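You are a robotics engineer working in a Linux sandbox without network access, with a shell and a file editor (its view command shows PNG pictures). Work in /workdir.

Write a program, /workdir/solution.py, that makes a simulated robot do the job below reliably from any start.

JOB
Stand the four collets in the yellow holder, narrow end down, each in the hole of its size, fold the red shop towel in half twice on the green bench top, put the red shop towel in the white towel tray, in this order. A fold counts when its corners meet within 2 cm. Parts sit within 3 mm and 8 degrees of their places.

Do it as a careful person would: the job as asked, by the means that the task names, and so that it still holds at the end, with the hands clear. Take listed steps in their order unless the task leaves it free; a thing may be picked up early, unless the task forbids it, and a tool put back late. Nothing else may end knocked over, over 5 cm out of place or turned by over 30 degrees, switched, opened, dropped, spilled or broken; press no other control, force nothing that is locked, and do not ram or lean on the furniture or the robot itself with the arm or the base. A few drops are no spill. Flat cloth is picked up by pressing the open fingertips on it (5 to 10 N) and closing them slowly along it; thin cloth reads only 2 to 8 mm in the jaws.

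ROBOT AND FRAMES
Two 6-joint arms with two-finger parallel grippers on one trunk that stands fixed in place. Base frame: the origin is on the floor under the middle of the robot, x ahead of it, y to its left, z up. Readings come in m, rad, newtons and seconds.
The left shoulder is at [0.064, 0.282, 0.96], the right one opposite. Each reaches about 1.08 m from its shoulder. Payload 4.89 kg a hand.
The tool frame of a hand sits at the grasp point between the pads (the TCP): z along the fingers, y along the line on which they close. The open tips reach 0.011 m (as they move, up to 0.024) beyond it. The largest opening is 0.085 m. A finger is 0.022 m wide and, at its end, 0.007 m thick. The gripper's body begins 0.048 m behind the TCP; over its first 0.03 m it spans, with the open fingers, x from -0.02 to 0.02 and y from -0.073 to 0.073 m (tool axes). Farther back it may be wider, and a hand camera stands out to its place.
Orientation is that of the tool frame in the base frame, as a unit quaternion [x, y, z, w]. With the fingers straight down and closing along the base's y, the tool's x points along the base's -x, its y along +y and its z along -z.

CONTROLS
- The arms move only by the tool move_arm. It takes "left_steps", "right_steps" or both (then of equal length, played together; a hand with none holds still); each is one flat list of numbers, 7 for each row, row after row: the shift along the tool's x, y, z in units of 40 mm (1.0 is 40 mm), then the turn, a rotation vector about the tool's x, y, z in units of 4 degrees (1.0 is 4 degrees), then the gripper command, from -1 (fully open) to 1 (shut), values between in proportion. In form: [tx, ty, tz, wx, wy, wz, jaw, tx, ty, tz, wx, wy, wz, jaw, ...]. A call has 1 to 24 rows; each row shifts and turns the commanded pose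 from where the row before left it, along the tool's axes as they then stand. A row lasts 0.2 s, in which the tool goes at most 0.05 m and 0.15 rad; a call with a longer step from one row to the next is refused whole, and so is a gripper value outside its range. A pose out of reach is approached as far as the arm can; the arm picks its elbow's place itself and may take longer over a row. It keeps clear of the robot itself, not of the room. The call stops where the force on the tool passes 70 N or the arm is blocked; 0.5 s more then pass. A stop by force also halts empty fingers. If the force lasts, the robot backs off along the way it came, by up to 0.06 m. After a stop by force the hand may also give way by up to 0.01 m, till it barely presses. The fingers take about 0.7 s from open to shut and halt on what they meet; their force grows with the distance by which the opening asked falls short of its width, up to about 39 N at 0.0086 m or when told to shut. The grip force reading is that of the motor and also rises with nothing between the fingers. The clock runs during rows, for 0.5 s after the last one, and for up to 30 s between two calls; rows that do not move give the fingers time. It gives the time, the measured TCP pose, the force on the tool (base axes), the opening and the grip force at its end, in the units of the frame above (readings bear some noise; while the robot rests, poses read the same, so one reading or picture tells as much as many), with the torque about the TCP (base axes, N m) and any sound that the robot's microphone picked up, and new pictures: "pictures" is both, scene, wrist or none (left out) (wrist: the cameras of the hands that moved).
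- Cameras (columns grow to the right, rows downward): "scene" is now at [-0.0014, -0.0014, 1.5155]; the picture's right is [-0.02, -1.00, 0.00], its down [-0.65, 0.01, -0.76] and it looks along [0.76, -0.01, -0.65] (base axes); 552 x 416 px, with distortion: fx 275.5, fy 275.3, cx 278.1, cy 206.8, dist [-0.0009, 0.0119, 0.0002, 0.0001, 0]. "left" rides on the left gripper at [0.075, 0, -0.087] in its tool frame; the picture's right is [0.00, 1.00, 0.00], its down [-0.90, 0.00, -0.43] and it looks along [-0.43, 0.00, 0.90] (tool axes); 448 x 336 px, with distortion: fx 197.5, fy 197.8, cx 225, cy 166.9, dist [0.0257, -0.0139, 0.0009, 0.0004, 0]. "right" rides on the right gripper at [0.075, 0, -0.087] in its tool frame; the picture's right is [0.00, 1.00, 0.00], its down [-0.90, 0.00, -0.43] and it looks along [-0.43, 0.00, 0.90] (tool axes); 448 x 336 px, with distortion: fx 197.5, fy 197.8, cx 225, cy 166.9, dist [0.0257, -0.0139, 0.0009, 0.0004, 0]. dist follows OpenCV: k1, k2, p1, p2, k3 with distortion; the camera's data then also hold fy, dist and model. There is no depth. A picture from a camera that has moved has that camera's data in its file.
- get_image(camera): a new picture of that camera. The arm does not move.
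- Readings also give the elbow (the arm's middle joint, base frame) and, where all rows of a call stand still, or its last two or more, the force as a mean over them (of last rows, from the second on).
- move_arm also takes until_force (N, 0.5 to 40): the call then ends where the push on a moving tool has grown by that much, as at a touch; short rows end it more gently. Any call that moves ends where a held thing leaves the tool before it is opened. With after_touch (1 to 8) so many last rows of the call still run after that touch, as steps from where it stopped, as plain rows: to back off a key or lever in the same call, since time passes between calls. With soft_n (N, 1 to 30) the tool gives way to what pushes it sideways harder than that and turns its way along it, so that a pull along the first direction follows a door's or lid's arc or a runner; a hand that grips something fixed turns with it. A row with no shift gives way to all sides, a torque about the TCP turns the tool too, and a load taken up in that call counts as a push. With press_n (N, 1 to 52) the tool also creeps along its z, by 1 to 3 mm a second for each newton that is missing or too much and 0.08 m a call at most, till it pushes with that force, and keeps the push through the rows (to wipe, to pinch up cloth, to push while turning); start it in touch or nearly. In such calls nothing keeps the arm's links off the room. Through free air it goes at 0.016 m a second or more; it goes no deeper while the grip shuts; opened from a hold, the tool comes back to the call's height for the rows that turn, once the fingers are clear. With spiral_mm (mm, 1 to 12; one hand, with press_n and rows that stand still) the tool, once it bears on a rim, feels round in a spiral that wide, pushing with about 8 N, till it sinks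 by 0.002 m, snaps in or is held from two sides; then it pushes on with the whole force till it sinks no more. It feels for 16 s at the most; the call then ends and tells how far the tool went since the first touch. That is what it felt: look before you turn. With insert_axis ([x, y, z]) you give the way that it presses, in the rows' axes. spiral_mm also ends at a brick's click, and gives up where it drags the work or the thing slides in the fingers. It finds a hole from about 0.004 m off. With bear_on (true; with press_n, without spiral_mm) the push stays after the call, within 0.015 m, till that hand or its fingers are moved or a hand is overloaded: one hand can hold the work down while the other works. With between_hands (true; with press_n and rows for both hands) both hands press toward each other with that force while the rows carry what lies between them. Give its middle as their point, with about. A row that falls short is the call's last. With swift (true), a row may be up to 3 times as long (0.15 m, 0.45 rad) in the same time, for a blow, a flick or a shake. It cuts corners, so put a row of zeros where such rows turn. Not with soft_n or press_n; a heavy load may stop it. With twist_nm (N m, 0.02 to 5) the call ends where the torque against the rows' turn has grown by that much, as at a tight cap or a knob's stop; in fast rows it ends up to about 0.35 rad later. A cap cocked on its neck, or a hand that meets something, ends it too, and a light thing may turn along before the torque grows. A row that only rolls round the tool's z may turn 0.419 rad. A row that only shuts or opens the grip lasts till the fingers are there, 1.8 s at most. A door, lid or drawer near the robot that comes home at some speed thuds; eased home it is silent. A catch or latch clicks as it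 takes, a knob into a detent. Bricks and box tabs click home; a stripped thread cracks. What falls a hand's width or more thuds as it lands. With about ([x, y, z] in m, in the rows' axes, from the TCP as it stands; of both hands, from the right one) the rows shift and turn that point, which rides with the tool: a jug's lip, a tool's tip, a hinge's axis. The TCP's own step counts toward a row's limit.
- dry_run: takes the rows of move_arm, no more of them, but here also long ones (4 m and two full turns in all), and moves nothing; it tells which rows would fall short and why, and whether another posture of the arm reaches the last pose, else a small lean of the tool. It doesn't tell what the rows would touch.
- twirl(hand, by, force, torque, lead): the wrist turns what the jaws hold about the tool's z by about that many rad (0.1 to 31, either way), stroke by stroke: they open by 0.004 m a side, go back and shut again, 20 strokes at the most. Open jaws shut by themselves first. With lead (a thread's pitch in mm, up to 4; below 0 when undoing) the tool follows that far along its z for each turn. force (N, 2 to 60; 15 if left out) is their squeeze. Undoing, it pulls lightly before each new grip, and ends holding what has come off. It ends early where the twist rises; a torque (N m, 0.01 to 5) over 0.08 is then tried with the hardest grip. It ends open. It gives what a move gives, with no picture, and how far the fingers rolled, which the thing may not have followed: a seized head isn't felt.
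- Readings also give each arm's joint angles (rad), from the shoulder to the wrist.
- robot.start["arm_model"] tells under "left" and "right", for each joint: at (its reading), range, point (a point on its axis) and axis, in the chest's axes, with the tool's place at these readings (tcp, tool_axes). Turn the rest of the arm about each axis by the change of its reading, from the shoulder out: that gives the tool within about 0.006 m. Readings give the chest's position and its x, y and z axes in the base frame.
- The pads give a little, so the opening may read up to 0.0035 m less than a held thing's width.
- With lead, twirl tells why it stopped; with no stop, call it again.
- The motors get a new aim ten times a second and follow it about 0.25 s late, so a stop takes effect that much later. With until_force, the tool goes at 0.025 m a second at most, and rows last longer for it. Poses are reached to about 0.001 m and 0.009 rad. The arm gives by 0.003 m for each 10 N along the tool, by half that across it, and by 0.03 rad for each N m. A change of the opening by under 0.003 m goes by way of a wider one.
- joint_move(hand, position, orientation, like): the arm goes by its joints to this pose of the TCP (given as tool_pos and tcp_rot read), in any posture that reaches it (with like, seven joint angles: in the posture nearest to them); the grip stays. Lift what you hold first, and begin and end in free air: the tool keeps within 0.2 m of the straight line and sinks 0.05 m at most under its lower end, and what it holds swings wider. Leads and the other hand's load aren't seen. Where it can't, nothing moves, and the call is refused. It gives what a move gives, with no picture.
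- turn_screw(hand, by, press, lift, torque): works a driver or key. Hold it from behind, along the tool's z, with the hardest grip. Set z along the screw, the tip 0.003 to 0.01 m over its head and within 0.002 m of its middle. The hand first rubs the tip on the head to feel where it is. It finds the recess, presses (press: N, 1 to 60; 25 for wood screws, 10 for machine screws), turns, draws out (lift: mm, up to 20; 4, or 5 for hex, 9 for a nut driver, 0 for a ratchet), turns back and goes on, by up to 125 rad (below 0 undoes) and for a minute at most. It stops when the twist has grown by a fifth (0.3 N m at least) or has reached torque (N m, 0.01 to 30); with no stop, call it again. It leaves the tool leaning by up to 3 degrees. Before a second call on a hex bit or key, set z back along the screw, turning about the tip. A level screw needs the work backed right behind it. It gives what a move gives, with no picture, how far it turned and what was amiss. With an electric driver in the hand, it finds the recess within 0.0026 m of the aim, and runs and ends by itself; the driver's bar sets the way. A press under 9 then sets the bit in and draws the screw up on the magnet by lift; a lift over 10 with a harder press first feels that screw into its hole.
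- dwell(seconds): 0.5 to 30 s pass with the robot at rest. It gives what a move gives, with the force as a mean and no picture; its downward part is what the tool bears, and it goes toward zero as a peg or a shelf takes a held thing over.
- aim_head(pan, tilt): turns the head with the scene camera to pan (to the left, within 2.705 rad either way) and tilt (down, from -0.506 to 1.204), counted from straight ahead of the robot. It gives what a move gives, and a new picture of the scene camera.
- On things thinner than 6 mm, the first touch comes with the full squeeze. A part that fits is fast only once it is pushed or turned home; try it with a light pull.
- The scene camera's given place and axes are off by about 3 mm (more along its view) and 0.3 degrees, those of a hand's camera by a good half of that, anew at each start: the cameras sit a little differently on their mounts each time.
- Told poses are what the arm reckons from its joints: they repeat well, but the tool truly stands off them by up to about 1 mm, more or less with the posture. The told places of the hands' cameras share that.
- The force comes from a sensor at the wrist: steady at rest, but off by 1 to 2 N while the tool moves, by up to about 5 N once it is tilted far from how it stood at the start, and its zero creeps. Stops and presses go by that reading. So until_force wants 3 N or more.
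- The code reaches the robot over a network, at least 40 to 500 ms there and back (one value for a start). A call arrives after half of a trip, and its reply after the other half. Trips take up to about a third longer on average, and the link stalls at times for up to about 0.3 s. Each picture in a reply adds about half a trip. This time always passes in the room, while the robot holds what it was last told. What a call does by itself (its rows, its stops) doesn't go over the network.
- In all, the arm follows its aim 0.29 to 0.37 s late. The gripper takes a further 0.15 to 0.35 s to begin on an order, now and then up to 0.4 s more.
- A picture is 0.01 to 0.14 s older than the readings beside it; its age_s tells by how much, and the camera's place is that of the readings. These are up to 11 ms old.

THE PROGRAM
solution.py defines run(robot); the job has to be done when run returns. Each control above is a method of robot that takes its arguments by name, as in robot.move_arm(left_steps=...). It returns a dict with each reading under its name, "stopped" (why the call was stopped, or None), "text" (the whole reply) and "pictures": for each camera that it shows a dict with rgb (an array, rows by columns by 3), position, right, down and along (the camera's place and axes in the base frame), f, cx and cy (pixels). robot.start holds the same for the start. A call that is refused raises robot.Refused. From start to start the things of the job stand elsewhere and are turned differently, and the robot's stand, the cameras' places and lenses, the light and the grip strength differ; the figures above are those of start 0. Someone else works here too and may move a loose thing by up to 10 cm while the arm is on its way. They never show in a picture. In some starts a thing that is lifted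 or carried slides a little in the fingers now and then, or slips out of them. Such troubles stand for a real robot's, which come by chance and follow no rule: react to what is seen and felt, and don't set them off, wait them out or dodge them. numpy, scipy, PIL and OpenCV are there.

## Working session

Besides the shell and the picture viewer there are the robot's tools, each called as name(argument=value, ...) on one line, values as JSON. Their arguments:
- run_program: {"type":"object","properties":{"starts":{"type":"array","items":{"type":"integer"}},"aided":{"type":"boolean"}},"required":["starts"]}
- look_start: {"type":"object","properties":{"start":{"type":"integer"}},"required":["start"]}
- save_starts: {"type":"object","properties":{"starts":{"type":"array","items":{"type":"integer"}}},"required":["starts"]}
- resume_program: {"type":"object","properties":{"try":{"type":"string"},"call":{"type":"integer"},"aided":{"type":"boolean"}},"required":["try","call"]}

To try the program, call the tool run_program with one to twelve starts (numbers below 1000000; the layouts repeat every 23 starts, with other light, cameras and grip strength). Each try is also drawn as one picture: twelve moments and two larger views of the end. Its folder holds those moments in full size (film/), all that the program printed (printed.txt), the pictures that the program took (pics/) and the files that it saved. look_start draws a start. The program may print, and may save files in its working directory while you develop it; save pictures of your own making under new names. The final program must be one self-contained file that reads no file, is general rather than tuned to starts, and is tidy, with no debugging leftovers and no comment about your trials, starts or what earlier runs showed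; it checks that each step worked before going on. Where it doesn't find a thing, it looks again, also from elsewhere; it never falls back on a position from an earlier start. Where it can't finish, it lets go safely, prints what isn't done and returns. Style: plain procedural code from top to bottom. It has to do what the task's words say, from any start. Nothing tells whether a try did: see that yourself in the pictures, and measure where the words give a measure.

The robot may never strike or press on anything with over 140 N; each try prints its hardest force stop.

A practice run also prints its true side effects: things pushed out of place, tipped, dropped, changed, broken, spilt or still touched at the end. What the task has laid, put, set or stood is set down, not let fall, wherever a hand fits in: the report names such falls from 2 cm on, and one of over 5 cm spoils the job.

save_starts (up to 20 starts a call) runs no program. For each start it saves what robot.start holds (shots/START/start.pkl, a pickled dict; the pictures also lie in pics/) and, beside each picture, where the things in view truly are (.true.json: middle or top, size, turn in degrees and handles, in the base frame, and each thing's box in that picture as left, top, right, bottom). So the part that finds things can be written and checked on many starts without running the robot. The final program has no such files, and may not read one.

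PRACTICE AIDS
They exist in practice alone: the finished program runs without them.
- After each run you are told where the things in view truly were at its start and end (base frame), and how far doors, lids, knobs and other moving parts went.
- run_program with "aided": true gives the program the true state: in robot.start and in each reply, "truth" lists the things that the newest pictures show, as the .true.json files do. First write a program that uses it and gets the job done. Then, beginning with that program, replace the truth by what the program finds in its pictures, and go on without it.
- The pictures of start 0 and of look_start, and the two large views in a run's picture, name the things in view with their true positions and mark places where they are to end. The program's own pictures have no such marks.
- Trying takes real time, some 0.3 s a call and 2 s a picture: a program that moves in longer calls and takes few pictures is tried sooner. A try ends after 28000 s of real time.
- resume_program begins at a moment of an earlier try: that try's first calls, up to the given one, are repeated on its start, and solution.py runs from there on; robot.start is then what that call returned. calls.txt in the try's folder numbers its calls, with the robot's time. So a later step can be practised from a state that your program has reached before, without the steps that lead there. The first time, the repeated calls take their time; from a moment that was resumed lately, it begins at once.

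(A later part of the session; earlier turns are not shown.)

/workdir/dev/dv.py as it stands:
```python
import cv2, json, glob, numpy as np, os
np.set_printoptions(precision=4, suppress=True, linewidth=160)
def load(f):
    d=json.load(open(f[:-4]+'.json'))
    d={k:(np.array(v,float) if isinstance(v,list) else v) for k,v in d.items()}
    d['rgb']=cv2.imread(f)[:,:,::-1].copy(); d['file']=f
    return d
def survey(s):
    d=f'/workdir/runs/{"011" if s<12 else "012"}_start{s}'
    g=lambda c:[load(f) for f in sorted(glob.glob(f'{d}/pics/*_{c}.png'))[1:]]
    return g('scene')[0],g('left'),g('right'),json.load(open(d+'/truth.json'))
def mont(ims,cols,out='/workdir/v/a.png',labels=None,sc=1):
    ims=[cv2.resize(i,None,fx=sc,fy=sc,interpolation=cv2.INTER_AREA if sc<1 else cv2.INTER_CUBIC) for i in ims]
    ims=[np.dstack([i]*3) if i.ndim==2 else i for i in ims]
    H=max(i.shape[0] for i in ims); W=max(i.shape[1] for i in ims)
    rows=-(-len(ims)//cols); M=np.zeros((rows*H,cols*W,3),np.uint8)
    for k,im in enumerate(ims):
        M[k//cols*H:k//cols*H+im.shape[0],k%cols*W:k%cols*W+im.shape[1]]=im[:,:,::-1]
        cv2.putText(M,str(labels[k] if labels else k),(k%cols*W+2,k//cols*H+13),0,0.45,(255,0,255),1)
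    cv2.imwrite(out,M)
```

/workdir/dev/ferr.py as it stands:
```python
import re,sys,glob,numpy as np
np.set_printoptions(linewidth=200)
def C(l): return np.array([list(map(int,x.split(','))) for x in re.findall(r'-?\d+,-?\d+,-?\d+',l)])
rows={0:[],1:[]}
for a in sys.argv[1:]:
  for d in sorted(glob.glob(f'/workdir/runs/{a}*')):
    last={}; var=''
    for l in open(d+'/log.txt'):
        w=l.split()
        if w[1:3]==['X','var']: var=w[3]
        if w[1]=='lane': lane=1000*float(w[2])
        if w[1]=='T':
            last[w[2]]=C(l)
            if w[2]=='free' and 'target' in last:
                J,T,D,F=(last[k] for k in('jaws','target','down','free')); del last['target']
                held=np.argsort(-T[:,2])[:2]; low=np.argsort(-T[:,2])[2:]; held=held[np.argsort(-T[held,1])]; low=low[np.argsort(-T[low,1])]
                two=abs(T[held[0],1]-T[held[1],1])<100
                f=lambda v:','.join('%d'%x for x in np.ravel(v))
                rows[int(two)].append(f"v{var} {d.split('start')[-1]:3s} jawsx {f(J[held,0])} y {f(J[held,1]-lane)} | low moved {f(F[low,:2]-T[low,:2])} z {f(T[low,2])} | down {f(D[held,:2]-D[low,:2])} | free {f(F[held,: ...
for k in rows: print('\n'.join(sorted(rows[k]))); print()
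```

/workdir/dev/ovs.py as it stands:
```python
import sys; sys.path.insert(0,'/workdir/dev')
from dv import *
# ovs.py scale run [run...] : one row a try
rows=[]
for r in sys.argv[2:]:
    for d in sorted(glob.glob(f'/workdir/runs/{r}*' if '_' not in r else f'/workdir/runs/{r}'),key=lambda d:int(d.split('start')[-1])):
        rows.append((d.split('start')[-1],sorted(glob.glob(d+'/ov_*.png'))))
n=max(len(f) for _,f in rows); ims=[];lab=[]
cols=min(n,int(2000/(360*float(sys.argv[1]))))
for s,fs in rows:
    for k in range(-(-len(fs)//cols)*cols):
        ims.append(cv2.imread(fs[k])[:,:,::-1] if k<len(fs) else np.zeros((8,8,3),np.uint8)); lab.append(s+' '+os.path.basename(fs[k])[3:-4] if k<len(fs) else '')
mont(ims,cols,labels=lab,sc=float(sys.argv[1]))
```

run_program(starts=[23,24,25,26,27,28,29,30,31,32,33,34], aided=true)

```text
start 23: the program ran to its end; ended at 1208 s after 595 calls; force stops 0; side effects: none; picture: runs/043_start23/film.png
truly, at the start (base frame, m): large collet middle [0.672, 0.079, 0.763], turned 126.0 degrees; medium collet middle [0.766, 0.313, 0.76], turned 34.0 degrees; small collet middle [0.831, 0.218, 0.757], turned -157.0 degrees; tiny collet middle [0.978, 0.296, 0.756], turned 134.0 degrees; red shop towel middle [0.849, -0.184, 0.755], its own corners [[0.825, -0.226, 0.741], [0.932, -0.284, 0.773], [0.964, -0.197, 0.741], [0.773, -0.032, 0.741]], 32% lying open; green bench top top [0.97, -0.15, 0.74], turned -90.0 degrees; white towel tray top [0.87, -0.479, 0.744], turned -59.0 degrees
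truly, at the end (base frame, m): large collet middle [0.875, 0.151, 0.769], turned 105.0 degrees; medium collet middle [0.819, 0.15, 0.766], turned 79.0 degrees; small collet middle [0.769, 0.15, 0.763], turned -127.0 degrees; tiny collet middle [0.723, 0.15, 0.762], turned 75.0 degrees; red shop towel middle [0.781, -0.061, 0.747], its own corners [[0.654, -0.079, 0.742], [0.653, -0.081, 0.741], [0.689, -0.081, 0.741], [0.679, -0.089, 0.747]], 26% lying open; green bench top top [0.97, -0.15, 0.74], turned -90.0 degrees; white towel tray top [0.87, -0.479, 0.744], turned -59.0 degrees
Not done: fold the towel twice and put it in the tray (the towel does not stay folded).

start 24: the program ran to its end; ended at 551 s after 291 calls; force stops 0; side effects: none; picture: runs/043_start24/film.png
truly, at the start (base frame, m): large collet middle [0.742, 0.373, 0.763], turned -153.0 degrees; medium collet middle [0.937, 0.158, 0.76], turned -174.0 degrees; small collet middle [0.744, 0.462, 0.757], turned -78.0 degrees; tiny collet middle [0.67, 0.219, 0.756], turned 106.0 degrees; red shop towel middle [0.872, -0.086, 0.76], its own corners [[0.856, -0.143, 0.741], [0.96, -0.179, 0.777], [0.938, -0.047, 0.741], [0.765, 0.034, 0.741]], 29% lying open; white towel tray top [0.913, -0.442, 0.744], turned -68.0 degrees
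truly, at the end (base frame, m): large collet middle [0.876, 0.251, 0.769], turned -153.0 degrees; medium collet middle [0.82, 0.251, 0.766], turned 127.0 degrees; small collet middle [0.768, 0.251, 0.763], turned -32.0 degrees; tiny collet middle [0.721, 0.251, 0.762], turned 76.0 degrees; red shop towel middle [0.915, -0.432, 0.748], its own corners [[0.798, -0.395, 0.749], [0.798, -0.397, 0.745], [0.803, -0.392, 0.745], [0.801, -0.405, 0.75]], 26% lying open; green bench top top [0.97, -0.05, 0.74], turned -90.0 degrees; white towel tray top [0.913, -0.442, 0.744], turned -68.0 degrees
Done: the collets stand in the holder and the folded towel lies in the tray.

start 25: the program ran to its end; ended at 577 s after 277 calls; force stops 0; side effects: none; picture: runs/043_start25/film.png
truly, at the start (base frame, m): large collet middle [0.735, 0.329, 0.763], turned 173.0 degrees; medium collet middle [0.792, 0.28, 0.76], turned 0.0 degrees; small collet middle [0.981, 0.243, 0.757], turned 69.0 degrees; tiny collet middle [0.68, 0.241, 0.756], turned 36.0 degrees; red shop towel middle [0.838, -0.085, 0.759], its own corners [[0.827, -0.133, 0.741], [0.937, -0.163, 0.776], [0.943, -0.059, 0.741], [0.713, 0.004, 0.741]], 29% lying open; green bench top top [0.97, -0.1, 0.74], turned -90.0 degrees; white towel tray top [0.914, -0.459, 0.744], turned -72.0 degrees
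truly, at the end (base frame, m): large collet middle [0.875, 0.2, 0.769], turned 127.0 degrees; medium collet middle [0.82, 0.199, 0.766], turned 60.0 degrees; small collet middle [0.768, 0.2, 0.763], turned 25.0 degrees; tiny collet middle [0.723, 0.2, 0.762], turned 36.0 degrees; red shop towel middle [0.912, -0.461, 0.748], its own corners [[0.799, -0.421, 0.751], [0.797, -0.422, 0.746], [0.803, -0.415, 0.745], [0.799, -0.434, 0.752]], 27% lying open; green bench top top [0.97, -0.1, 0.74], turned -90.0 degrees; white towel tray top [0.914, -0.459, 0.744], turned -72.0 degrees
Done: the collets stand in the holder and the folded towel lies in the tray.

start 26: the program ran to its end; ended at 761 s after 351 calls; force stops 0; side effects: none; picture: runs/043_start26/film.png
truly, at the start (base frame, m): large collet middle [0.64, 0.268, 0.763], turned 144.0 degrees; medium collet middle [0.68, 0.47, 0.76], turned 31.0 degrees; small collet middle [0.866, 0.35, 0.757], turned 71.0 degrees; tiny collet middle [0.781, 0.49, 0.756], turned -66.0 degrees; red shop towel middle [0.887, 0.006, 0.758], its own corners [[0.89, -0.04, 0.741], [1.006, -0.044, 0.776], [1.001, 0.052, 0.741], [0.746, 0.094, 0.741]], 30% lying open; green bench top top [0.97, 0.0, 0.74], turned -90.0 degrees; white towel tray top [0.853, -0.293, 0.744], turned -106.0 degrees
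truly, at the end (base frame, m): large collet middle [0.875, 0.301, 0.769], turned 141.0 degrees; medium collet middle [0.819, 0.299, 0.766], turned 77.0 degrees; small collet middle [0.769, 0.299, 0.763], turned 9.0 degrees; tiny collet middle [0.722, 0.3, 0.762], turned -73.0 degrees; red shop towel middle [0.856, -0.296, 0.748], its own corners [[0.782, -0.198, 0.75], [0.787, -0.198, 0.746], [0.79, -0.196, 0.745], [0.783, -0.209, 0.758]], 27% lying open; green bench top top [0.97, 0.0, 0.74], turned -90.0 degrees; white towel tray top [0.853, -0.293, 0.744], turned -106.0 degrees
Done: the collets stand in the holder and the folded towel lies in the tray.

start 27: the program ran to its end; ended at 501 s after 262 calls; force stops 0; side effects: none; picture: runs/043_start27/film.png
truly, at the start (base frame, m): large collet middle [0.953, 0.338, 0.763], turned 123.0 degrees; medium collet middle [0.664, 0.223, 0.76], turned 88.0 degrees; small collet middle [0.686, 0.345, 0.757], turned -26.0 degrees; tiny collet middle [0.783, 0.458, 0.756], turned -26.0 degrees; red shop towel middle [0.886, 0.016, 0.758], its own corners [[0.871, -0.033, 0.741], [1.0, -0.046, 0.776], [0.964, 0.003, 0.741], [0.779, 0.11, 0.741]], 29% lying open; white towel tray top [0.869, -0.45, 0.744], turned -85.0 degrees
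truly, at the end (base frame, m): large collet middle [0.875, 0.251, 0.769], turned 79.0 degrees; medium collet middle [0.819, 0.251, 0.766], turned 13.0 degrees; small collet middle [0.768, 0.249, 0.763], turned 19.0 degrees; tiny collet middle [0.723, 0.251, 0.762], turned -116.0 degrees; red shop towel middle [0.867, -0.454, 0.748], its own corners [[0.762, -0.405, 0.751], [0.765, -0.388, 0.745], [0.758, -0.399, 0.747], [0.765, -0.384, 0.749]], 27% lying open; green bench top top [0.97, -0.05, 0.74], turned -90.0 degrees; white towel tray top [0.869, -0.45, 0.744], turned -85.0 degrees
Done: the collets stand in the holder and the folded towel lies in the tray.

start 28: the program ran to its end; ended at 534 s after 285 calls; force stops 0; side effects: none; picture: runs/043_start28/film.png
truly, at the start (base frame, m): large collet middle [0.929, 0.417, 0.763], turned 61.0 degrees; medium collet middle [0.966, 0.35, 0.76], turned 91.0 degrees; small collet middle [0.701, 0.311, 0.757], turned -153.0 degrees; tiny collet middle [0.849, 0.327, 0.756], turned -30.0 degrees; red shop towel middle [0.947, 0.004, 0.76], its own corners [[0.93, -0.048, 0.741], [1.032, -0.095, 0.777], [0.982, -0.041, 0.769], [0.861, 0.135, 0.741]], 25% lying open; white towel tray top [0.783, -0.327, 0.744], turned -92.0 degrees
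truly, at the end (base frame, m): large collet middle [0.875, 0.25, 0.769], turned 61.0 degrees; medium collet middle [0.82, 0.25, 0.766], turned 31.0 degrees; small collet middle [0.769, 0.25, 0.763], turned -107.0 degrees; tiny collet middle [0.723, 0.25, 0.762], turned -90.0 degrees; red shop towel middle [0.778, -0.33, 0.748], its own corners [[0.688, -0.248, 0.748], [0.688, -0.25, 0.746], [0.69, -0.249, 0.745], [0.687, -0.254, 0.754]], 26% lying open; green bench top top [0.97, -0.05, 0.74], turned -90.0 degrees; white towel tray top [0.783, -0.327, 0.744], turned -92.0 degrees
Done: the collets stand in the holder and the folded towel lies in the tray.

start 29: the program ran to its end; ended at 523 s after 290 calls; force stops 0; side effects: none; picture: runs/043_start29/film.png
truly, at the start (base frame, m): large collet middle [0.862, 0.478, 0.763], turned 27.0 degrees; medium collet middle [1.032, 0.371, 0.76], turned -126.0 degrees; small collet middle [0.884, 0.402, 0.757], turned -5.0 degrees; tiny collet middle [0.652, 0.474, 0.756], turned 75.0 degrees; red shop towel middle [0.865, 0.14, 0.757], its own corners [[0.844, 0.086, 0.741], [0.946, 0.037, 0.776], [0.953, 0.147, 0.741], [0.765, 0.281, 0.741]], 30% lying open; green bench top top [0.97, 0.05, 0.74], turned -90.0 degrees; white towel tray top [0.812, -0.343, 0.744], turned -85.0 degrees; white towel tray middle [0.812, -0.343, 0.755], turned -85.0 degrees
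truly, at the end (base frame, m): large collet middle [0.875, 0.35, 0.769], turned 27.0 degrees; medium collet middle [0.82, 0.35, 0.766], turned -157.0 degrees; small collet middle [0.768, 0.351, 0.763], turned -5.0 degrees; tiny collet middle [0.723, 0.351, 0.762], turned 75.0 degrees; red shop towel middle [0.812, -0.347, 0.748], its own corners [[0.71, -0.275, 0.748], [0.711, -0.276, 0.746], [0.722, -0.275, 0.745], [0.707, -0.292, 0.751]], 27% lying open; green bench top top [0.97, 0.05, 0.74], turned -90.0 degrees; white towel tray top [0.812, -0.343, 0.744], turned -85.0 degrees
Done: the collets stand in the holder and the folded towel lies in the tray.

start 30: the program ran to its end; ended at 588 s after 297 calls; force stops 0; side effects: none; picture: runs/043_start30/film.png
truly, at the start (base frame, m): large collet middle [0.839, 0.342, 0.763], turned -156.0 degrees; medium collet middle [0.758, 0.455, 0.76], turned 174.0 degrees; small collet middle [0.936, 0.439, 0.757], turned -10.0 degrees; tiny collet middle [0.648, 0.173, 0.756], turned -96.0 degrees; red shop towel middle [0.866, -0.075, 0.758], its own corners [[0.829, -0.118, 0.741], [0.923, -0.191, 0.776], [0.961, -0.076, 0.741], [0.785, 0.058, 0.741]], 29% lying open; white towel tray top [0.909, -0.429, 0.744], turned -109.0 degrees
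truly, at the end (base frame, m): large collet middle [0.875, 0.25, 0.769], turned -157.0 degrees; medium collet middle [0.819, 0.251, 0.766], turned 130.0 degrees; small collet middle [0.768, 0.249, 0.763], turned 32.0 degrees; tiny collet middle [0.723, 0.25, 0.762], turned -164.0 degrees; red shop towel middle [0.904, -0.426, 0.748], its own corners [[0.839, -0.323, 0.747], [0.839, -0.323, 0.746], [0.842, -0.322, 0.745], [0.837, -0.329, 0.753]], 27% lying open; green bench top top [0.97, -0.05, 0.74], turned -90.0 degrees; white towel tray top [0.909, -0.429, 0.744], turned -109.0 degrees
Done: the collets stand in the holder and the folded towel lies in the tray.

start 31: the program ran to its end; ended at 598 s after 299 calls; force stops 0; side effects: none; picture: runs/043_start31/film.png
truly, at the start (base frame, m): large collet middle [0.677, 0.367, 0.763], turned 39.0 degrees; medium collet middle [0.729, 0.215, 0.76], turned 24.0 degrees; small collet middle [0.808, 0.223, 0.757], turned 10.0 degrees; tiny collet middle [0.957, 0.249, 0.756], turned -8.0 degrees; red shop towel middle [0.945, -0.097, 0.758], its own corners [[0.952, -0.149, 0.741], [1.063, -0.152, 0.776], [0.997, -0.083, 0.741], [0.791, -0.042, 0.741]], 27% lying open; green bench top top [0.97, -0.15, 0.74], turned -90.0 degrees; white towel tray top [0.787, -0.479, 0.744], turned -90.0 degrees; white towel tray middle [0.787, -0.479, 0.755], turned -90.0 degrees
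truly, at the end (base frame, m): large collet middle [0.875, 0.15, 0.769], turned -6.0 degrees; medium collet middle [0.82, 0.151, 0.766], turned -32.0 degrees; small collet middle [0.768, 0.149, 0.763], turned 116.0 degrees; tiny collet middle [0.723, 0.15, 0.762], turned -68.0 degrees; red shop towel middle [0.782, -0.483, 0.747], its own corners [[0.691, -0.403, 0.751], [0.687, -0.406, 0.749], [0.692, -0.403, 0.745], [0.689, -0.411, 0.752]], 27% lying open; green bench top top [0.97, -0.15, 0.74], turned -90.0 degrees; white towel tray top [0.787, -0.479, 0.744], turned -90.0 degrees; white towel tray middle [0.787, -0.479, 0.755], turned -90.0 degrees
Done: the collets stand in the holder and the folded towel lies in the tray.

start 32: the program ran to its end; ended at 567 s after 310 calls; force stops 0; side effects: none; picture: runs/043_start32/film.png
truly, at the start (base frame, m): large collet middle [0.827, 0.424, 0.763], turned 132.0 degrees; medium collet middle [0.733, 0.582, 0.76], turned -113.0 degrees; small collet middle [0.661, 0.385, 0.757], turned 69.0 degrees; tiny collet middle [0.981, 0.372, 0.756], turned 125.0 degrees; red shop towel middle [0.878, 0.044, 0.757], its own corners [[0.86, -0.007, 0.741], [0.94, -0.068, 0.753], [0.976, 0.08, 0.741], [0.827, 0.178, 0.741]], 33% lying open; green bench top top [0.97, 0.05, 0.74], turned -90.0 degrees; white towel tray top [0.851, -0.362, 0.744], turned -84.0 degrees
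truly, at the end (base frame, m): large collet middle [0.875, 0.349, 0.769], turned -167.0 degrees; medium collet middle [0.819, 0.349, 0.766], turned -137.0 degrees; small collet middle [0.768, 0.35, 0.763], turned 39.0 degrees; tiny collet middle [0.722, 0.351, 0.762], turned 65.0 degrees; red shop towel middle [0.852, -0.365, 0.748], its own corners [[0.75, -0.297, 0.752], [0.752, -0.297, 0.746], [0.755, -0.296, 0.745], [0.762, -0.312, 0.76]], 27% lying open; green bench top top [0.97, 0.05, 0.74], turned -90.0 degrees; white towel tray top [0.851, -0.362, 0.744], turned -84.0 degrees
Done: the collets stand in the holder and the folded towel lies in the tray.

start 33: the program ran to its end; ended at 652 s after 311 calls; force stops 0; side effects: none; picture: runs/043_start33/film.png
truly, at the start (base frame, m): large collet middle [0.852, 0.279, 0.763], turned -111.0 degrees; medium collet middle [0.66, 0.256, 0.76], turned -62.0 degrees; small collet middle [0.785, 0.278, 0.757], turned -123.0 degrees; tiny collet middle [0.96, 0.277, 0.756], turned 104.0 degrees; red shop towel middle [0.831, -0.068, 0.759], its own corners [[0.799, -0.115, 0.741], [0.881, -0.175, 0.762], [0.924, -0.108, 0.741], [0.775, 0.039, 0.741]], 28% lying open; green bench top top [0.97, -0.1, 0.74], turned -90.0 degrees; white towel tray top [0.814, -0.477, 0.744], turned -99.0 degrees; white towel tray middle [0.814, -0.477, 0.755], turned -99.0 degrees
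truly, at the end (base frame, m): large collet middle [0.876, 0.2, 0.769], turned -67.0 degrees; medium collet middle [0.819, 0.201, 0.766], turned -2.0 degrees; small collet middle [0.767, 0.201, 0.763], turned -33.0 degrees; tiny collet middle [0.723, 0.201, 0.762], turned 104.0 degrees; red shop towel middle [0.807, -0.473, 0.748], its own corners [[0.726, -0.382, 0.749], [0.726, -0.381, 0.747], [0.728, -0.382, 0.745], [0.728, -0.389, 0.75]], 27% lying open; green bench top top [0.97, -0.1, 0.74], turned -90.0 degrees; white towel tray top [0.814, -0.477, 0.744], turned -99.0 degrees; white towel tray middle [0.814, -0.477, 0.755], turned -99.0 degrees
Done: the collets stand in the holder and the folded towel lies in the tray.

start 34: the program ran to its end; ended at 571 s after 288 calls; force stops 0; side effects: none; picture: runs/043_start34/film.png
truly, at the start (base frame, m): large collet middle [0.909, 0.33, 0.763], turned 59.0 degrees; medium collet middle [0.836, 0.376, 0.76], turned 121.0 degrees; small collet middle [0.801, 0.317, 0.757], turned 170.0 degrees; tiny collet middle [0.668, 0.4, 0.756], turned -8.0 degrees; red shop towel middle [0.848, -0.044, 0.757], its own corners [[0.829, -0.102, 0.741], [0.929, -0.153, 0.776], [0.929, -0.051, 0.741], [0.777, 0.004, 0.744]], 29% lying open; green bench top top [0.97, -0.05, 0.74], turned -90.0 degrees; white towel tray top [0.918, -0.455, 0.744], turned -66.0 degrees
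truly, at the end (base frame, m): large collet middle [0.875, 0.25, 0.769], turned 16.0 degrees; medium collet middle [0.819, 0.25, 0.766], turned -180.0 degrees; small collet middle [0.767, 0.25, 0.763], turned -69.0 degrees; tiny collet middle [0.723, 0.25, 0.762], turned -84.0 degrees; red shop towel middle [0.916, -0.455, 0.747], its own corners [[0.801, -0.425, 0.749], [0.798, -0.424, 0.746], [0.798, -0.423, 0.745], [0.803, -0.431, 0.752]], 27% lying open; green bench top top [0.97, -0.05, 0.74], turned -90.0 degrees; white towel tray top [0.918, -0.455, 0.744], turned -66.0 degrees
Done: the collets stand in the holder and the folded towel lies in the tray.
```

```bash
cd /workdir; sh S.sh 043 | sed 's/@[0-9]*//g;s/ \[[^]]*\]//g' | cut -c1-500;  python3 dev/lay.py 043; python3 dev/ferr.py 043 | head -14
```

```text
043_start23 X var 0 spiral !!255:short[0.007] !!335:stopped in row 3 left hand: it sank and bears again or is held from tw spiral V06 V07 !!770:short[0.008 0.004] V08 V09 V10 V11 V12 V13 V14(35) V15(35) jaws(37) V16(40) V17(39) jaws(40) V18(35) STUCK the towel does not stay folded t 1201
043_start24 X var 0 V01 V02 V03 V04 free(2,9) V05(2,9) V06(2,10) V07(2,10) jaws(4,10) down(48) free(11) V08(11) V09(11) V10(12) jaws(14) follow 0.0 -3510.0 hang(11) half(12) down(12) free(14) V11(14) DONE t 545
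043_start25 X var 0 V01 V02 V03 free(2,14) V04(2,14) V05(3,14) V06(3,13) jaws(5,15) down(51) free(20) V07(20) V08(20) V09(20) jaws(21) follow 0.0 3612.0 hang(21) half(21) down(21) free(21) V10(21) DONE t 570
043_start26 X var 0 !!180:stopped in row 3 left hand: it sank and bears again or is held from tw spiral V08(3,9) V09(4,9) jaws(14,9) down(49) free(16) V10(16) V11(16) V12(16) jaws(15) follow 0.0 2951.0 hang(13) half(13) down(14) free(20) V13(20) DONE t 754
043_start27 X var 0 V01 V02 V03 free(6,11) V04(6,11) V05(7,12) V06(6,12) jaws(8,12) down(49) free(20) V07(20) V08(20) V09(20) jaws(19) follow 0.0 4849.0 hang(20) half(21) down(20) free(21) V10(21) DONE t 494
043_start28 X var 0 V01 V02 V03 V04 free(5,6) V05(5,6) V06(4,6) V07(4,5) jaws(2,5) down(49) free(12) V08(12) V09(12) V10(11) jaws(12) follow 0.0 5052.0 hang(8) half(9) down(10) free(11) V11(11) DONE t 528
043_start29 X var 0 V01 V02 V03 V04 free(4,18) V05(4,18) V06(5,17) V07(5,17) jaws(5,18) down(52) free(26) V08(26) V09(26) V10(26) jaws(27) follow 0.0 4538.0 hang(27) half(27) down(28) free(23) V11(23) DONE t 518
043_start30 X var 0 V01 V02 V03 V04 free(3,5) V05(3,5) V06(2,5) V07(3,4) jaws(4,5) down(51) free(10) V08(10) V09(10) V10(9) jaws(11) follow 5.5511e-17 5468.0 hang(7) half(8) down(8) free(12) V11(12) DONE t 581
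043_start31 X var 0 V01 V02 V03 V04 free(1,11) V05(1,11) V06(2,11) V07(2,11) jaws(3,12) down(51) free(11) V08(11) V09(11) V10(11) jaws(11) follow 0.0 2922.0 hang(9) half(10) down(10) free(11) V11(11) DONE t 592
043_start32 X var 0 !!107:slip V01 V02 V03 V04 free(3,8) V05(3,8) V06(2,8) V07(3,8) jaws(4,8) down(51) free(15) V08(15) V09(15) V10(15) jaws(20) follow 0.0 5892.0 hang(21) half(20) down(21) free(23) V11(23) DONE t 562
043_start33 X var 0 V01 V02 pinchr2.9/13 V03 V04 V05 free(6,4) V06(6,4) V07(6,5) V08(6,4) jaws(7,4) down(53) free(9) V09(9) V10(9) bare V11(9) bare jaws(10) follow 0.0523 -86.0 hang(8) half(9) down(9) free(9) V12(9) DONE t 645
043_start34 X var 0 V01 V02 V03 V04 free(5,4) V05(5,4) V06(6,5) V07(5,4) jaws(7,5) down(51) free(8) V08(8) V09(8) V10(7) jaws(8) follow 0.0 4878.0 hang(5) half(5) down(5) free(12) V11(12) DONE t 565
v0  24 f1  -5,8     2,1   |f2  -4,9     4,10   -1,9   |jaws  -4,10    3,11   -4,12  |tray  -4,6    -2,6   -12,5   z [ 5  5  9 10] max 14
v0  25 f1  -6,13    2,-1  |f2  -4,13    2,11  -11,15  |jaws  -6,13    0,12  -13,16  |tray  -5,8    -5,5   -17,9   z [ 5  6 11 12] max 21
v0  26 f1  -1,9    -2,2   |f2  -1,9     1,13   -4,8   |jaws  -1,9     1,14   -9,5   |tray  -3,2    -5,7   -15,2   z [ 5  6 10 18] max 20
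v0  27 f1  -9,7     6,0   |f2  -9,11   10,6    -4,9   |jaws  -9,13    8,8   -11,13  |tray -10,8     4,0   -17,5   z [ 5  7  9 11] max 21
v0  28 f1  -1,6    -2,0   |f2  -1,5     6,7     6,7   |jaws  -2,6     5,9     2,8   |tray  -1,2     1,2    -5,3   z [ 5  6  8 14] max 11
v0  29 f1  -4,17    3,-3  |f2  -3,17    2,21  -11,23  |jaws  -2,18    3,20  -11,24  |tray  -1,11    0,12  -17,15  z [ 5  6  8 11] max 23
v0  30 f1  -1,5    -2,1   |f2  -2,5     4,7     2,5   |jaws  -1,5     4,7     1,6   |tray  -2,2    -2,2    -8,2   z [ 5  6  7 13] max 12
v0  31 f1  -3,9     0,1   |f2  -3,10    3,8     1,7   |jaws  -3,10    2,8    -1,8   |tray  -3,5     0,1    -8,3   z [ 5  9 11 12] max 11
v0  32 f1   0,8     0,2   |f2  -1,8     4,10   -1,4   |jaws   0,9     4,12  -10,-2  |tray  -1,3    -1,5   -16,-6  z [ 5  6 12 20] max 23
v0  33 f1  -3,3    -4,4   |f2   2,4     2,8     0,4   |jaws   2,5     3,8     0,5   |tray   1,2     0,2    -7,-2  z [ 5  7  9 10] max 9
v0  34 f1  -2,4    -4,3   |f2  -1,4     2,4    -1,2   |jaws   0,5     2,5    -1,3   |tray  -1,0    -3,-2   -9,-2  z [ 5  6  9 12] max 12
mean     -3,8     0,1   |     -2,9     4,10   -2,8   |     -2,9     3,10   -5,9   |     -3,5    -1,4   -12,3  
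std       3,4     3,2   |      3,4     2,4     5,6   |      3,4     2,4     5,7   |      3,3     2,4     4,5  
v0 23  jawsx 579,583 y 143,-141 | low moved 0,0,1,-1 z 1,1 | down 36,-9,33,6 | free 71,-1,66,2 z 5,4
v0 24  jawsx 586,587 y 141,-147 | low moved 4,2,1,0 z 1,1 | down 30,-8,31,2 | free -8,-5,-1,-2 z 1,2
v0 25  jawsx 582,585 y 144,-143 | low moved 11,5,0,4 z 1,1 | down 25,-10,35,0 | free -13,-6,1,-2 z 1,2
v0 26  jawsx 587,586 y 147,-142 | low moved 7,0,4,-1 z 1,1 | down 28,-3,30,5 | free -9,-1,-2,2 z 1,3
v0 27  jawsx 585,589 y 137,-142 | low moved 0,0,0,0 z 1,1 | down 34,-13,32,4 | free -7,-9,0,-6 z 2,2
v0 28  jawsx 584,589 y 144,-144 | low moved 3,1,0,0 z 1,1 | down 32,-6,34,4 | free -6,-1,0,2 z 1,6
v0 29  jawsx 586,588 y 142,-146 | low moved 0,1,0,-1 z 6,1 | down 33,-3,32,1 | free -17,-4,3,-3 z 1,2
v0 30  jawsx 584,586 y 145,-143 | low moved 1,0,2,-1 z 1,1 | down 34,-4,32,6 | free -5,-1,-1,2 z 2,3
v0 31  jawsx 581,586 y 142,-144 | low moved 6,1,4,0 z 1,1 | down 29,-9,32,3 | free -9,-3,-1,0 z 6,2
v0 32  jawsx 587,587 y 146,-142 | low moved 0,-1,1,-2 z 1,1 | down 33,1,31,6 | free -8,0,-2,0 z 1,3
v0 33  jawsx 580,584 y 139,-141 | low moved 1,1,2,-2 z 1,8 | down 33,-8,30,8 | free -3,-3,-4,4 z 1,2
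v0 34  jawsx 584,586 y 145,-143 | low moved 1,1,-1,0 z 1,1 | down 31,-9,33,5 | free -4,-2,-3,4 z 1,1

v0 23  jawsx 580,879 y 93,32 | low moved 1,0,11,-6 z 1,3 | down -20,-4,114,28 | free -2,-12,114,29 z 8,4
```

```bash
cd /workdir && for s in 25 29; do grep -E ' tip |T (target|down|free)' runs/043_start$s/log.txt | head -7 | cut -c1-130; done; grep -h follow runs/043_start{24,33}/log.txt; grep -h bare runs/043_start33/log.txt; sh S.sh 043_start23 043_start26 | cut -c1-1200; python3 dev/ovs.py 0.42 043_start23 043_start26 043_start33 043_start29
```

```text
309  tip [0.645 0.085] [[0.648 0.084] 0.0]
309  tip [ 0.645 -0.204] [[ 0.647 -0.211] 0.7]
309    T target 802,-202,189 800,83,189 645,85,1 646,-211,1 d 244 244 285 296 377 381
316  tip [0.648 0.081] [[0.647 0.084] 0.5]
316  tip [ 0.647 -0.208] [[ 0.647 -0.212] 0.7]
318    T down 681,-206,39 681,80,38 656,90,1 646,-206,1 d 52 46 286 296 299 290
324    T free 647,-209,2 643,84,1 656,90,1 646,-207,1 d 2 14 293 297 299 291
298  tip [0.644 0.147] [[0.634 0.145] 1.5]
298  tip [ 0.644 -0.138] [[ 0.632 -0.145] 0.5]
298    T target 800,-140,183 799,146,183 636,143,6 633,-148,1 d 247 241 286 291 372 384
303  tip [0.634 0.143] [[0.636 0.145] 1.8]
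303  tip [ 0.632 -0.142] [[ 0.631 -0.146] 1.4]
305    T down 665,-147,33 669,140,34 636,143,6 633,-148,1 d 45 43 287 291 293 292
310    T free 636,-152,2 619,140,1 636,144,3 633,-149,1 d 4 18 292 293 296 289
500 follow [0.001 0.014] 0.0 -3510.0
598 follow [0.003 0.003] 0.0523 -86.0
529  bare [0.0002 0.0]
548  bare [0.0003 0.0]
043_start23 X var 0 spiral [ 0.001 -0. -0.002 0.008 -0.008 0.016] [ 2.2 -2.1 6.2 !!198:stopped in row 3 left hand: it sank and bears again or is held from tw spiral [ 0.002 -0.003 -0.002 0.01 0.008 -0.002] [-0.4 0.4 -0 spiral [ 0. -0.001 -0. 0.014 0.002 0.008] [8.7 6.2 7.8] !!255:short[0.007] !!335:stopped in row 3 left hand: it sank and bears again or is held from tw spiral [ 0.004 0.001 -0.001 0.006 -0.018 0.002] [ 1.3 -1.2 - !!456:stopped in row 3 left hand: it sank and bears again or is held from tw spiral [ 0.004 0.002 -0.001 0.002 -0.01 0.012] [ 0.4 -1.3 0. !!505:stopped in row 3 left hand: it sank and bears again or is held from tw spiral [ 0.003 -0.002 -0.001 0.016 -0.002 -0.002] [-0.4 0. 0 V01@255 V02@266 V03@291 V04@302 V05@340 [3 -11 0.96 0.165] V06@351 [3 -10 0.96 0.182] V07@362 [1 -8 0.95 0.148] !!770:short[0.008 0.004] V08@399 [-6 -1 0.94 0.137] V09@410 [-9 1 0.95 0.144] V10@421 [-13 2 0.95 0.103] V11@431 V12@461 V13@472 V14@502(35) V15@513(35) jaws(37) V16@543(40) V17@554(39) jaws(40) V18@584(35) STUCK the towel does not stay folded t 1201
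043_start26 X var 0 !!180:stopped in row 3 left hand: it sank and bears again or is held from tw spiral [ 0.002 0.002 -0. 0.008 -0.01 -0.002] [ 0.4 -0.9 -0.6 V01@91 V02@101 V03@126 V04@151 !!384:slip V05@176 V06@187 free(3,9) V07@225(3,9) [0 7 0.97 0.0332] V08@236(3,9) [2 6 0.98 0.0261] V09@247(4,9) [5 7 0.95 0.0363] jaws(14,9) down(49) free(16) V10@281(16) [10 4 0.97 0.0309] V11@292(16) [10 2 0.97 0.0347] V12@303(16) [11 2 0.97 0.0336] jaws(15) follow [-0. 0.003] 0.0 2951.0 hang(13) half(13) down(14) free(20) V13@345(20) [15 3 0.96 0.0301] DONE t 754
```

View /workdir/v/a.png

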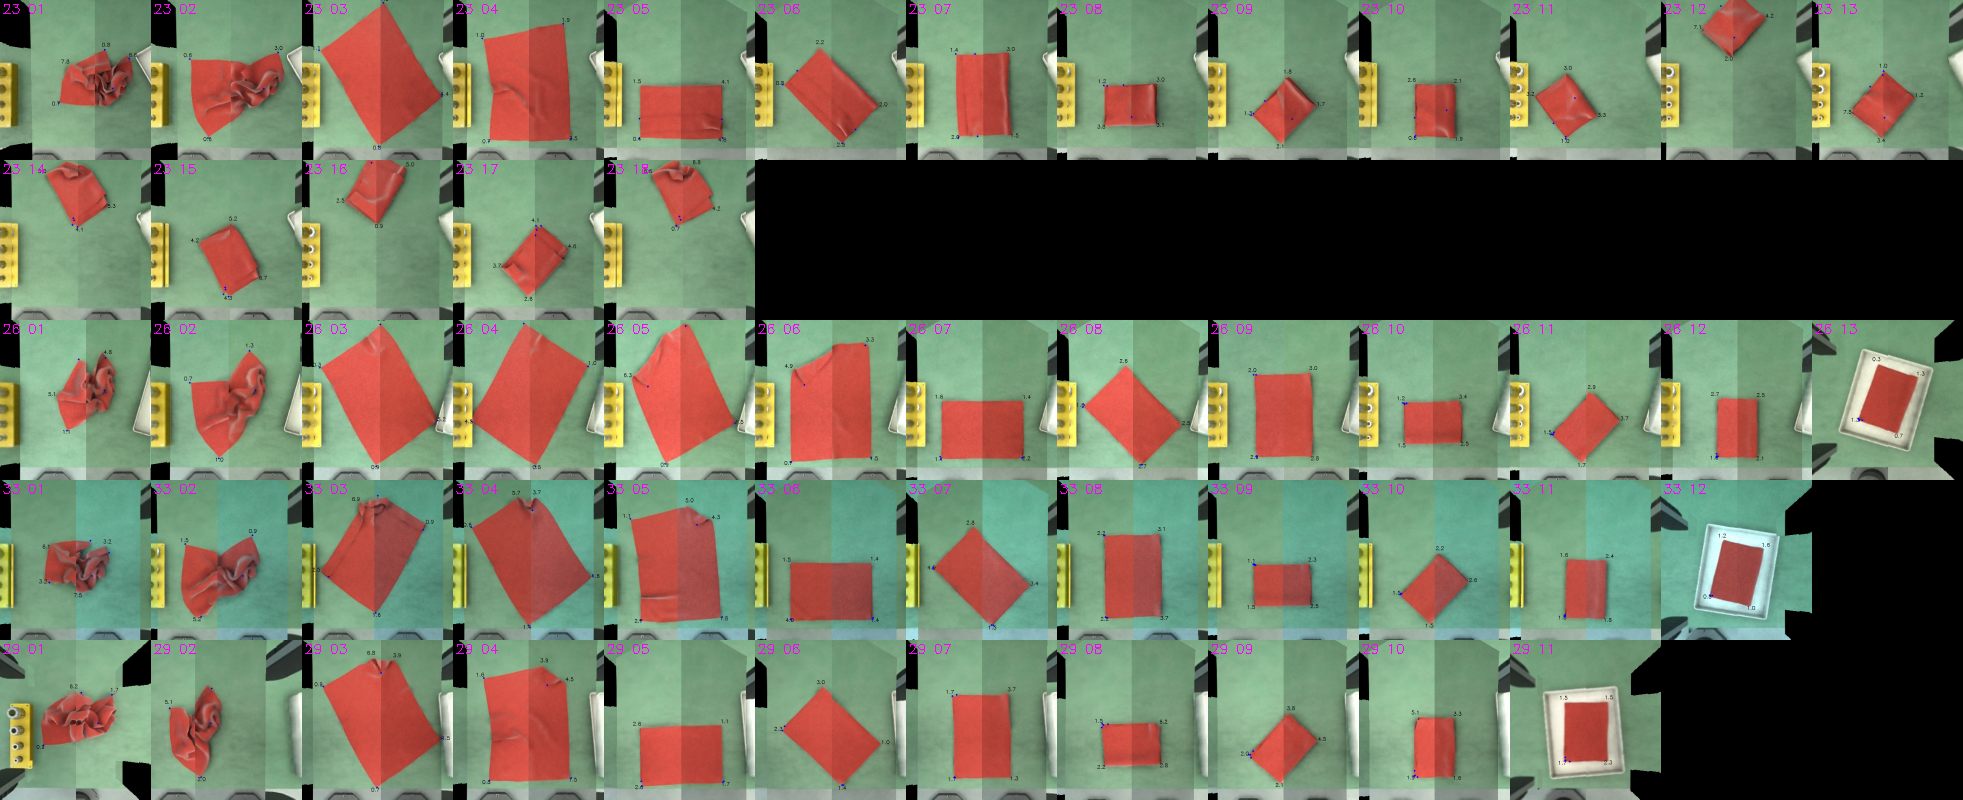

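```bash
cd /workdir; awk '$1<520' runs/043_start23/log.txt | grep -vE 'touch|lane|tray' | sed 's/\b0\././g;s/  */ /g' | cut -c1-105 | head -75
```

```text
0 X var 0
40 holes [[.726 .153] [.872 .152] [.725 .148] [.872 .147]]
50 pick tiny [.975 .294 .757] .1100 .0 .1 .0078 .0060
55 bore tiny .6596 [.004 .001 . ] .0
57 bore tiny .6993 [-.001 -. . ] .0
62 grip .0204 33.6 [ .2 -.5 1. ]
70 down [-.002 -. .001 -.002 -.003 .001] [-3.7 -.6 -.7] .0204
74 bore tiny .6592 [-.002 -. . ] .0
74 pick small [.831 .219 .758] .1308 -1.3089 .0 .0085 .009
76 bore small .5862 [ . -.002 . ] .0
79 bore small .6229 [-. .001 . ] .0
84 grip .0255 33.9 [. .1 1. ]
90 down [ . -. . -.001 -.002 -.003] [.3 .5 1.1] .0255
94 bore small .6126 [. . .] .0
94 pick medium [.768 .311 .761] .0 .0 .0 .01 .013
97 bore medium .5297 [-.002 .002 . ] .0
99 bore medium .4758 [-.001 -. . ] .0
104 grip .0327 33.9 [-.1 .2 .9]
110 down [ . . . .002 .001 -.001] [.2 .2 1.3] .0327
115 bore medium .6240 [.001 . . ] .0
115 pick large [.677 .08 .764] .0523 .5235 .0 .0115 .013
117 bore large .7088 [-.004 -.002 . ] .0
119 bore large .7236 [-.001 -. . ] .0
124 grip .0405 33.6 [-.4 . 2.6]
130 down [ . -. .013 .002 . .002] [ .1 .3 -2.7] .0405
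148 spiral [ .001 -. -.002 .008 -.008 .016] [ 2.2 -2.1 6.2]
153 bore large .5954 [.003 .001 . ] .0
168 bore large .8623 [-.004 .013 . ] .0
168 bore large .7236 [.001 .015 . ] .0
168 bore large .9047 [-.004 .018 . ] .0
168 pick large [.876 .15 .77 ] .0 .0 .0 .0115 .013
173 bore large .5938 [. . .] .0
174 bore large .6452 [-.001 . . ] .0
180 grip .0396 33.2 [.2 .2 .6]
184 down [-. . .014 .006 -.002 -.004] [-.2 -.3 -1.7] .0396
198 !! stopped in row 3 left hand: it sank and bears again or is held from two [.016] [[ .874 .146 .767 .
198 spiral [ .002 -.003 -.002 .01 .008 -.002] [-.4 .4 -.7]
202 bore large .5934 [ .005 -. . ] .0
218 bore large .8789 [-.003 .013 . ] .0
218 bore large .7057 [. .016 . ] .0
218 bore large .8883 [-.004 .018 . ] .0
218 pick large [.877 .149 .77 ] .0 .0 .0 .0115 .013
222 bore large .6027 [. .001 . ] .0
224 bore large .6561 [-.001 . . ] .0
229 grip .0393 33.8 [-.1 .1 .7]
233 down [ .001 -.001 .013 .008 .002 -. ] [ 2.6 . -2.3] .0393
252 spiral [ . -.001 -. .014 .002 .008] [8.7 6.2 7.8]
255 !! None [.007] [[ .869 .146 .793 .006 -.006 .008]] gap .433
258 bore large .6017 [.004 . . ] .0
272 bore large .8990 [-.003 .013 . ] .0
272 bore large .7206 [.001 .015 . ] .0
272 bore large .8972 [-.004 .018 . ] .0
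272 pick large [.876 .149 .77 ] .0 .0 .0 .0115 .013
277 bore large .5960 [-. .001 . ] .0
279 bore large .6545 [-.001 . . ] .0
284 grip .0396 33.8 [ .4 -.1 .5]
289 down [ .001 -. .001 .01 -.004 .002] [ 3.7 -.7 . ] .0396
293 bore large .6093 [.003 . . ] .0
308 bore large .8854 [-.004 .013 . ] .0
308 bore large .7032 [.001 .016 . ] .0
308 bore large .8967 [-.004 .018 . ] .0
308 pick large [.875 .149 .77 ] .0 .0 .0 .0115 .013
313 bore large .6112 [-. .001 . ] .0
314 bore large .6367 [-.001 . . ] .0
320 grip .0393 33.4 [-.1 . 1.1]
324 down [ . . .012 . -.002 .006] [ .3 . -1.9] .0393
335 !! stopped in row 3 left hand: it sank and bears again or is held from two [.014] [[ .876 .151 .767 .
335 spiral [ .004 .001 -.001 .006 -.018 .002] [ 1.3 -1.2 -1.3]
339 bore large .6164 [.003 .001 . ] .0
354 bore large .8711 [-.003 .013 . ] .0
354 bore large .7420 [.001 .015 . ] .0
354 bore large .9186 [-.003 .017 . ] .0
354 pick large [.876 .15 .77 ] .0 .0 .0 .0115 .013
359 bore large .6035 [-. .001 . ] .0
360 bore large .6573 [-.001 . . ] .0
```

```bash
cd /workdir && cat dev/dv.py | head -40; ls runs/043_start24/pics | tail -32 | grep png | tr '\n' ' '
```

```text
import cv2, json, glob, numpy as np, os
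np.set_printoptions(precision=4, suppress=True, linewidth=160)
def load(f):
    d=json.load(open(f[:-4]+'.json'))
    d={k:(np.array(v,float) if isinstance(v,list) else v) for k,v in d.items()}
    d['rgb']=cv2.imread(f)[:,:,::-1].copy(); d['file']=f
    return d
def survey(s):
    d=f'/workdir/runs/{"011" if s<12 else "012"}_start{s}'
    g=lambda c:[load(f) for f in sorted(glob.glob(f'{d}/pics/*_{c}.png'))[1:]]
    return g('scene')[0],g('left'),g('right'),json.load(open(d+'/truth.json'))
def mont(ims,cols,out='/workdir/v/a.png',labels=None,sc=1):
    ims=[cv2.resize(i,None,fx=sc,fy=sc,interpolation=cv2.INTER_AREA if sc<1 else cv2.INTER_CUBIC) for i in ims]
    ims=[np.dstack([i]*3) if i.ndim==2 else i for i in ims]
    H=max(i.shape[0] for i in ims); W=max(i.shape[1] for i in ims)
    rows=-(-len(ims)//cols); M=np.zeros((rows*H,cols*W,3),np.uint8)
    for k,im in enumerate(ims):
        M[k//cols*H:k//cols*H+im.shape[0],k%cols*W:k%cols*W+im.shape[1]]=im[:,:,::-1]
        cv2.putText(M,str(labels[k] if labels else k),(k%cols*W+2,k//cols*H+13),0,0.45,(255,0,255),1)
    cv2.imwrite(out,M)
276_left.png 277_right.png 284_left.png 285_right.png 287_left.png 288_right.png 301_right.png 308_left.png 309_right.png 311_right.png 315_right.png 318_right.png 321_right.png 324_right.png 327_right.png 331_left.png 
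```

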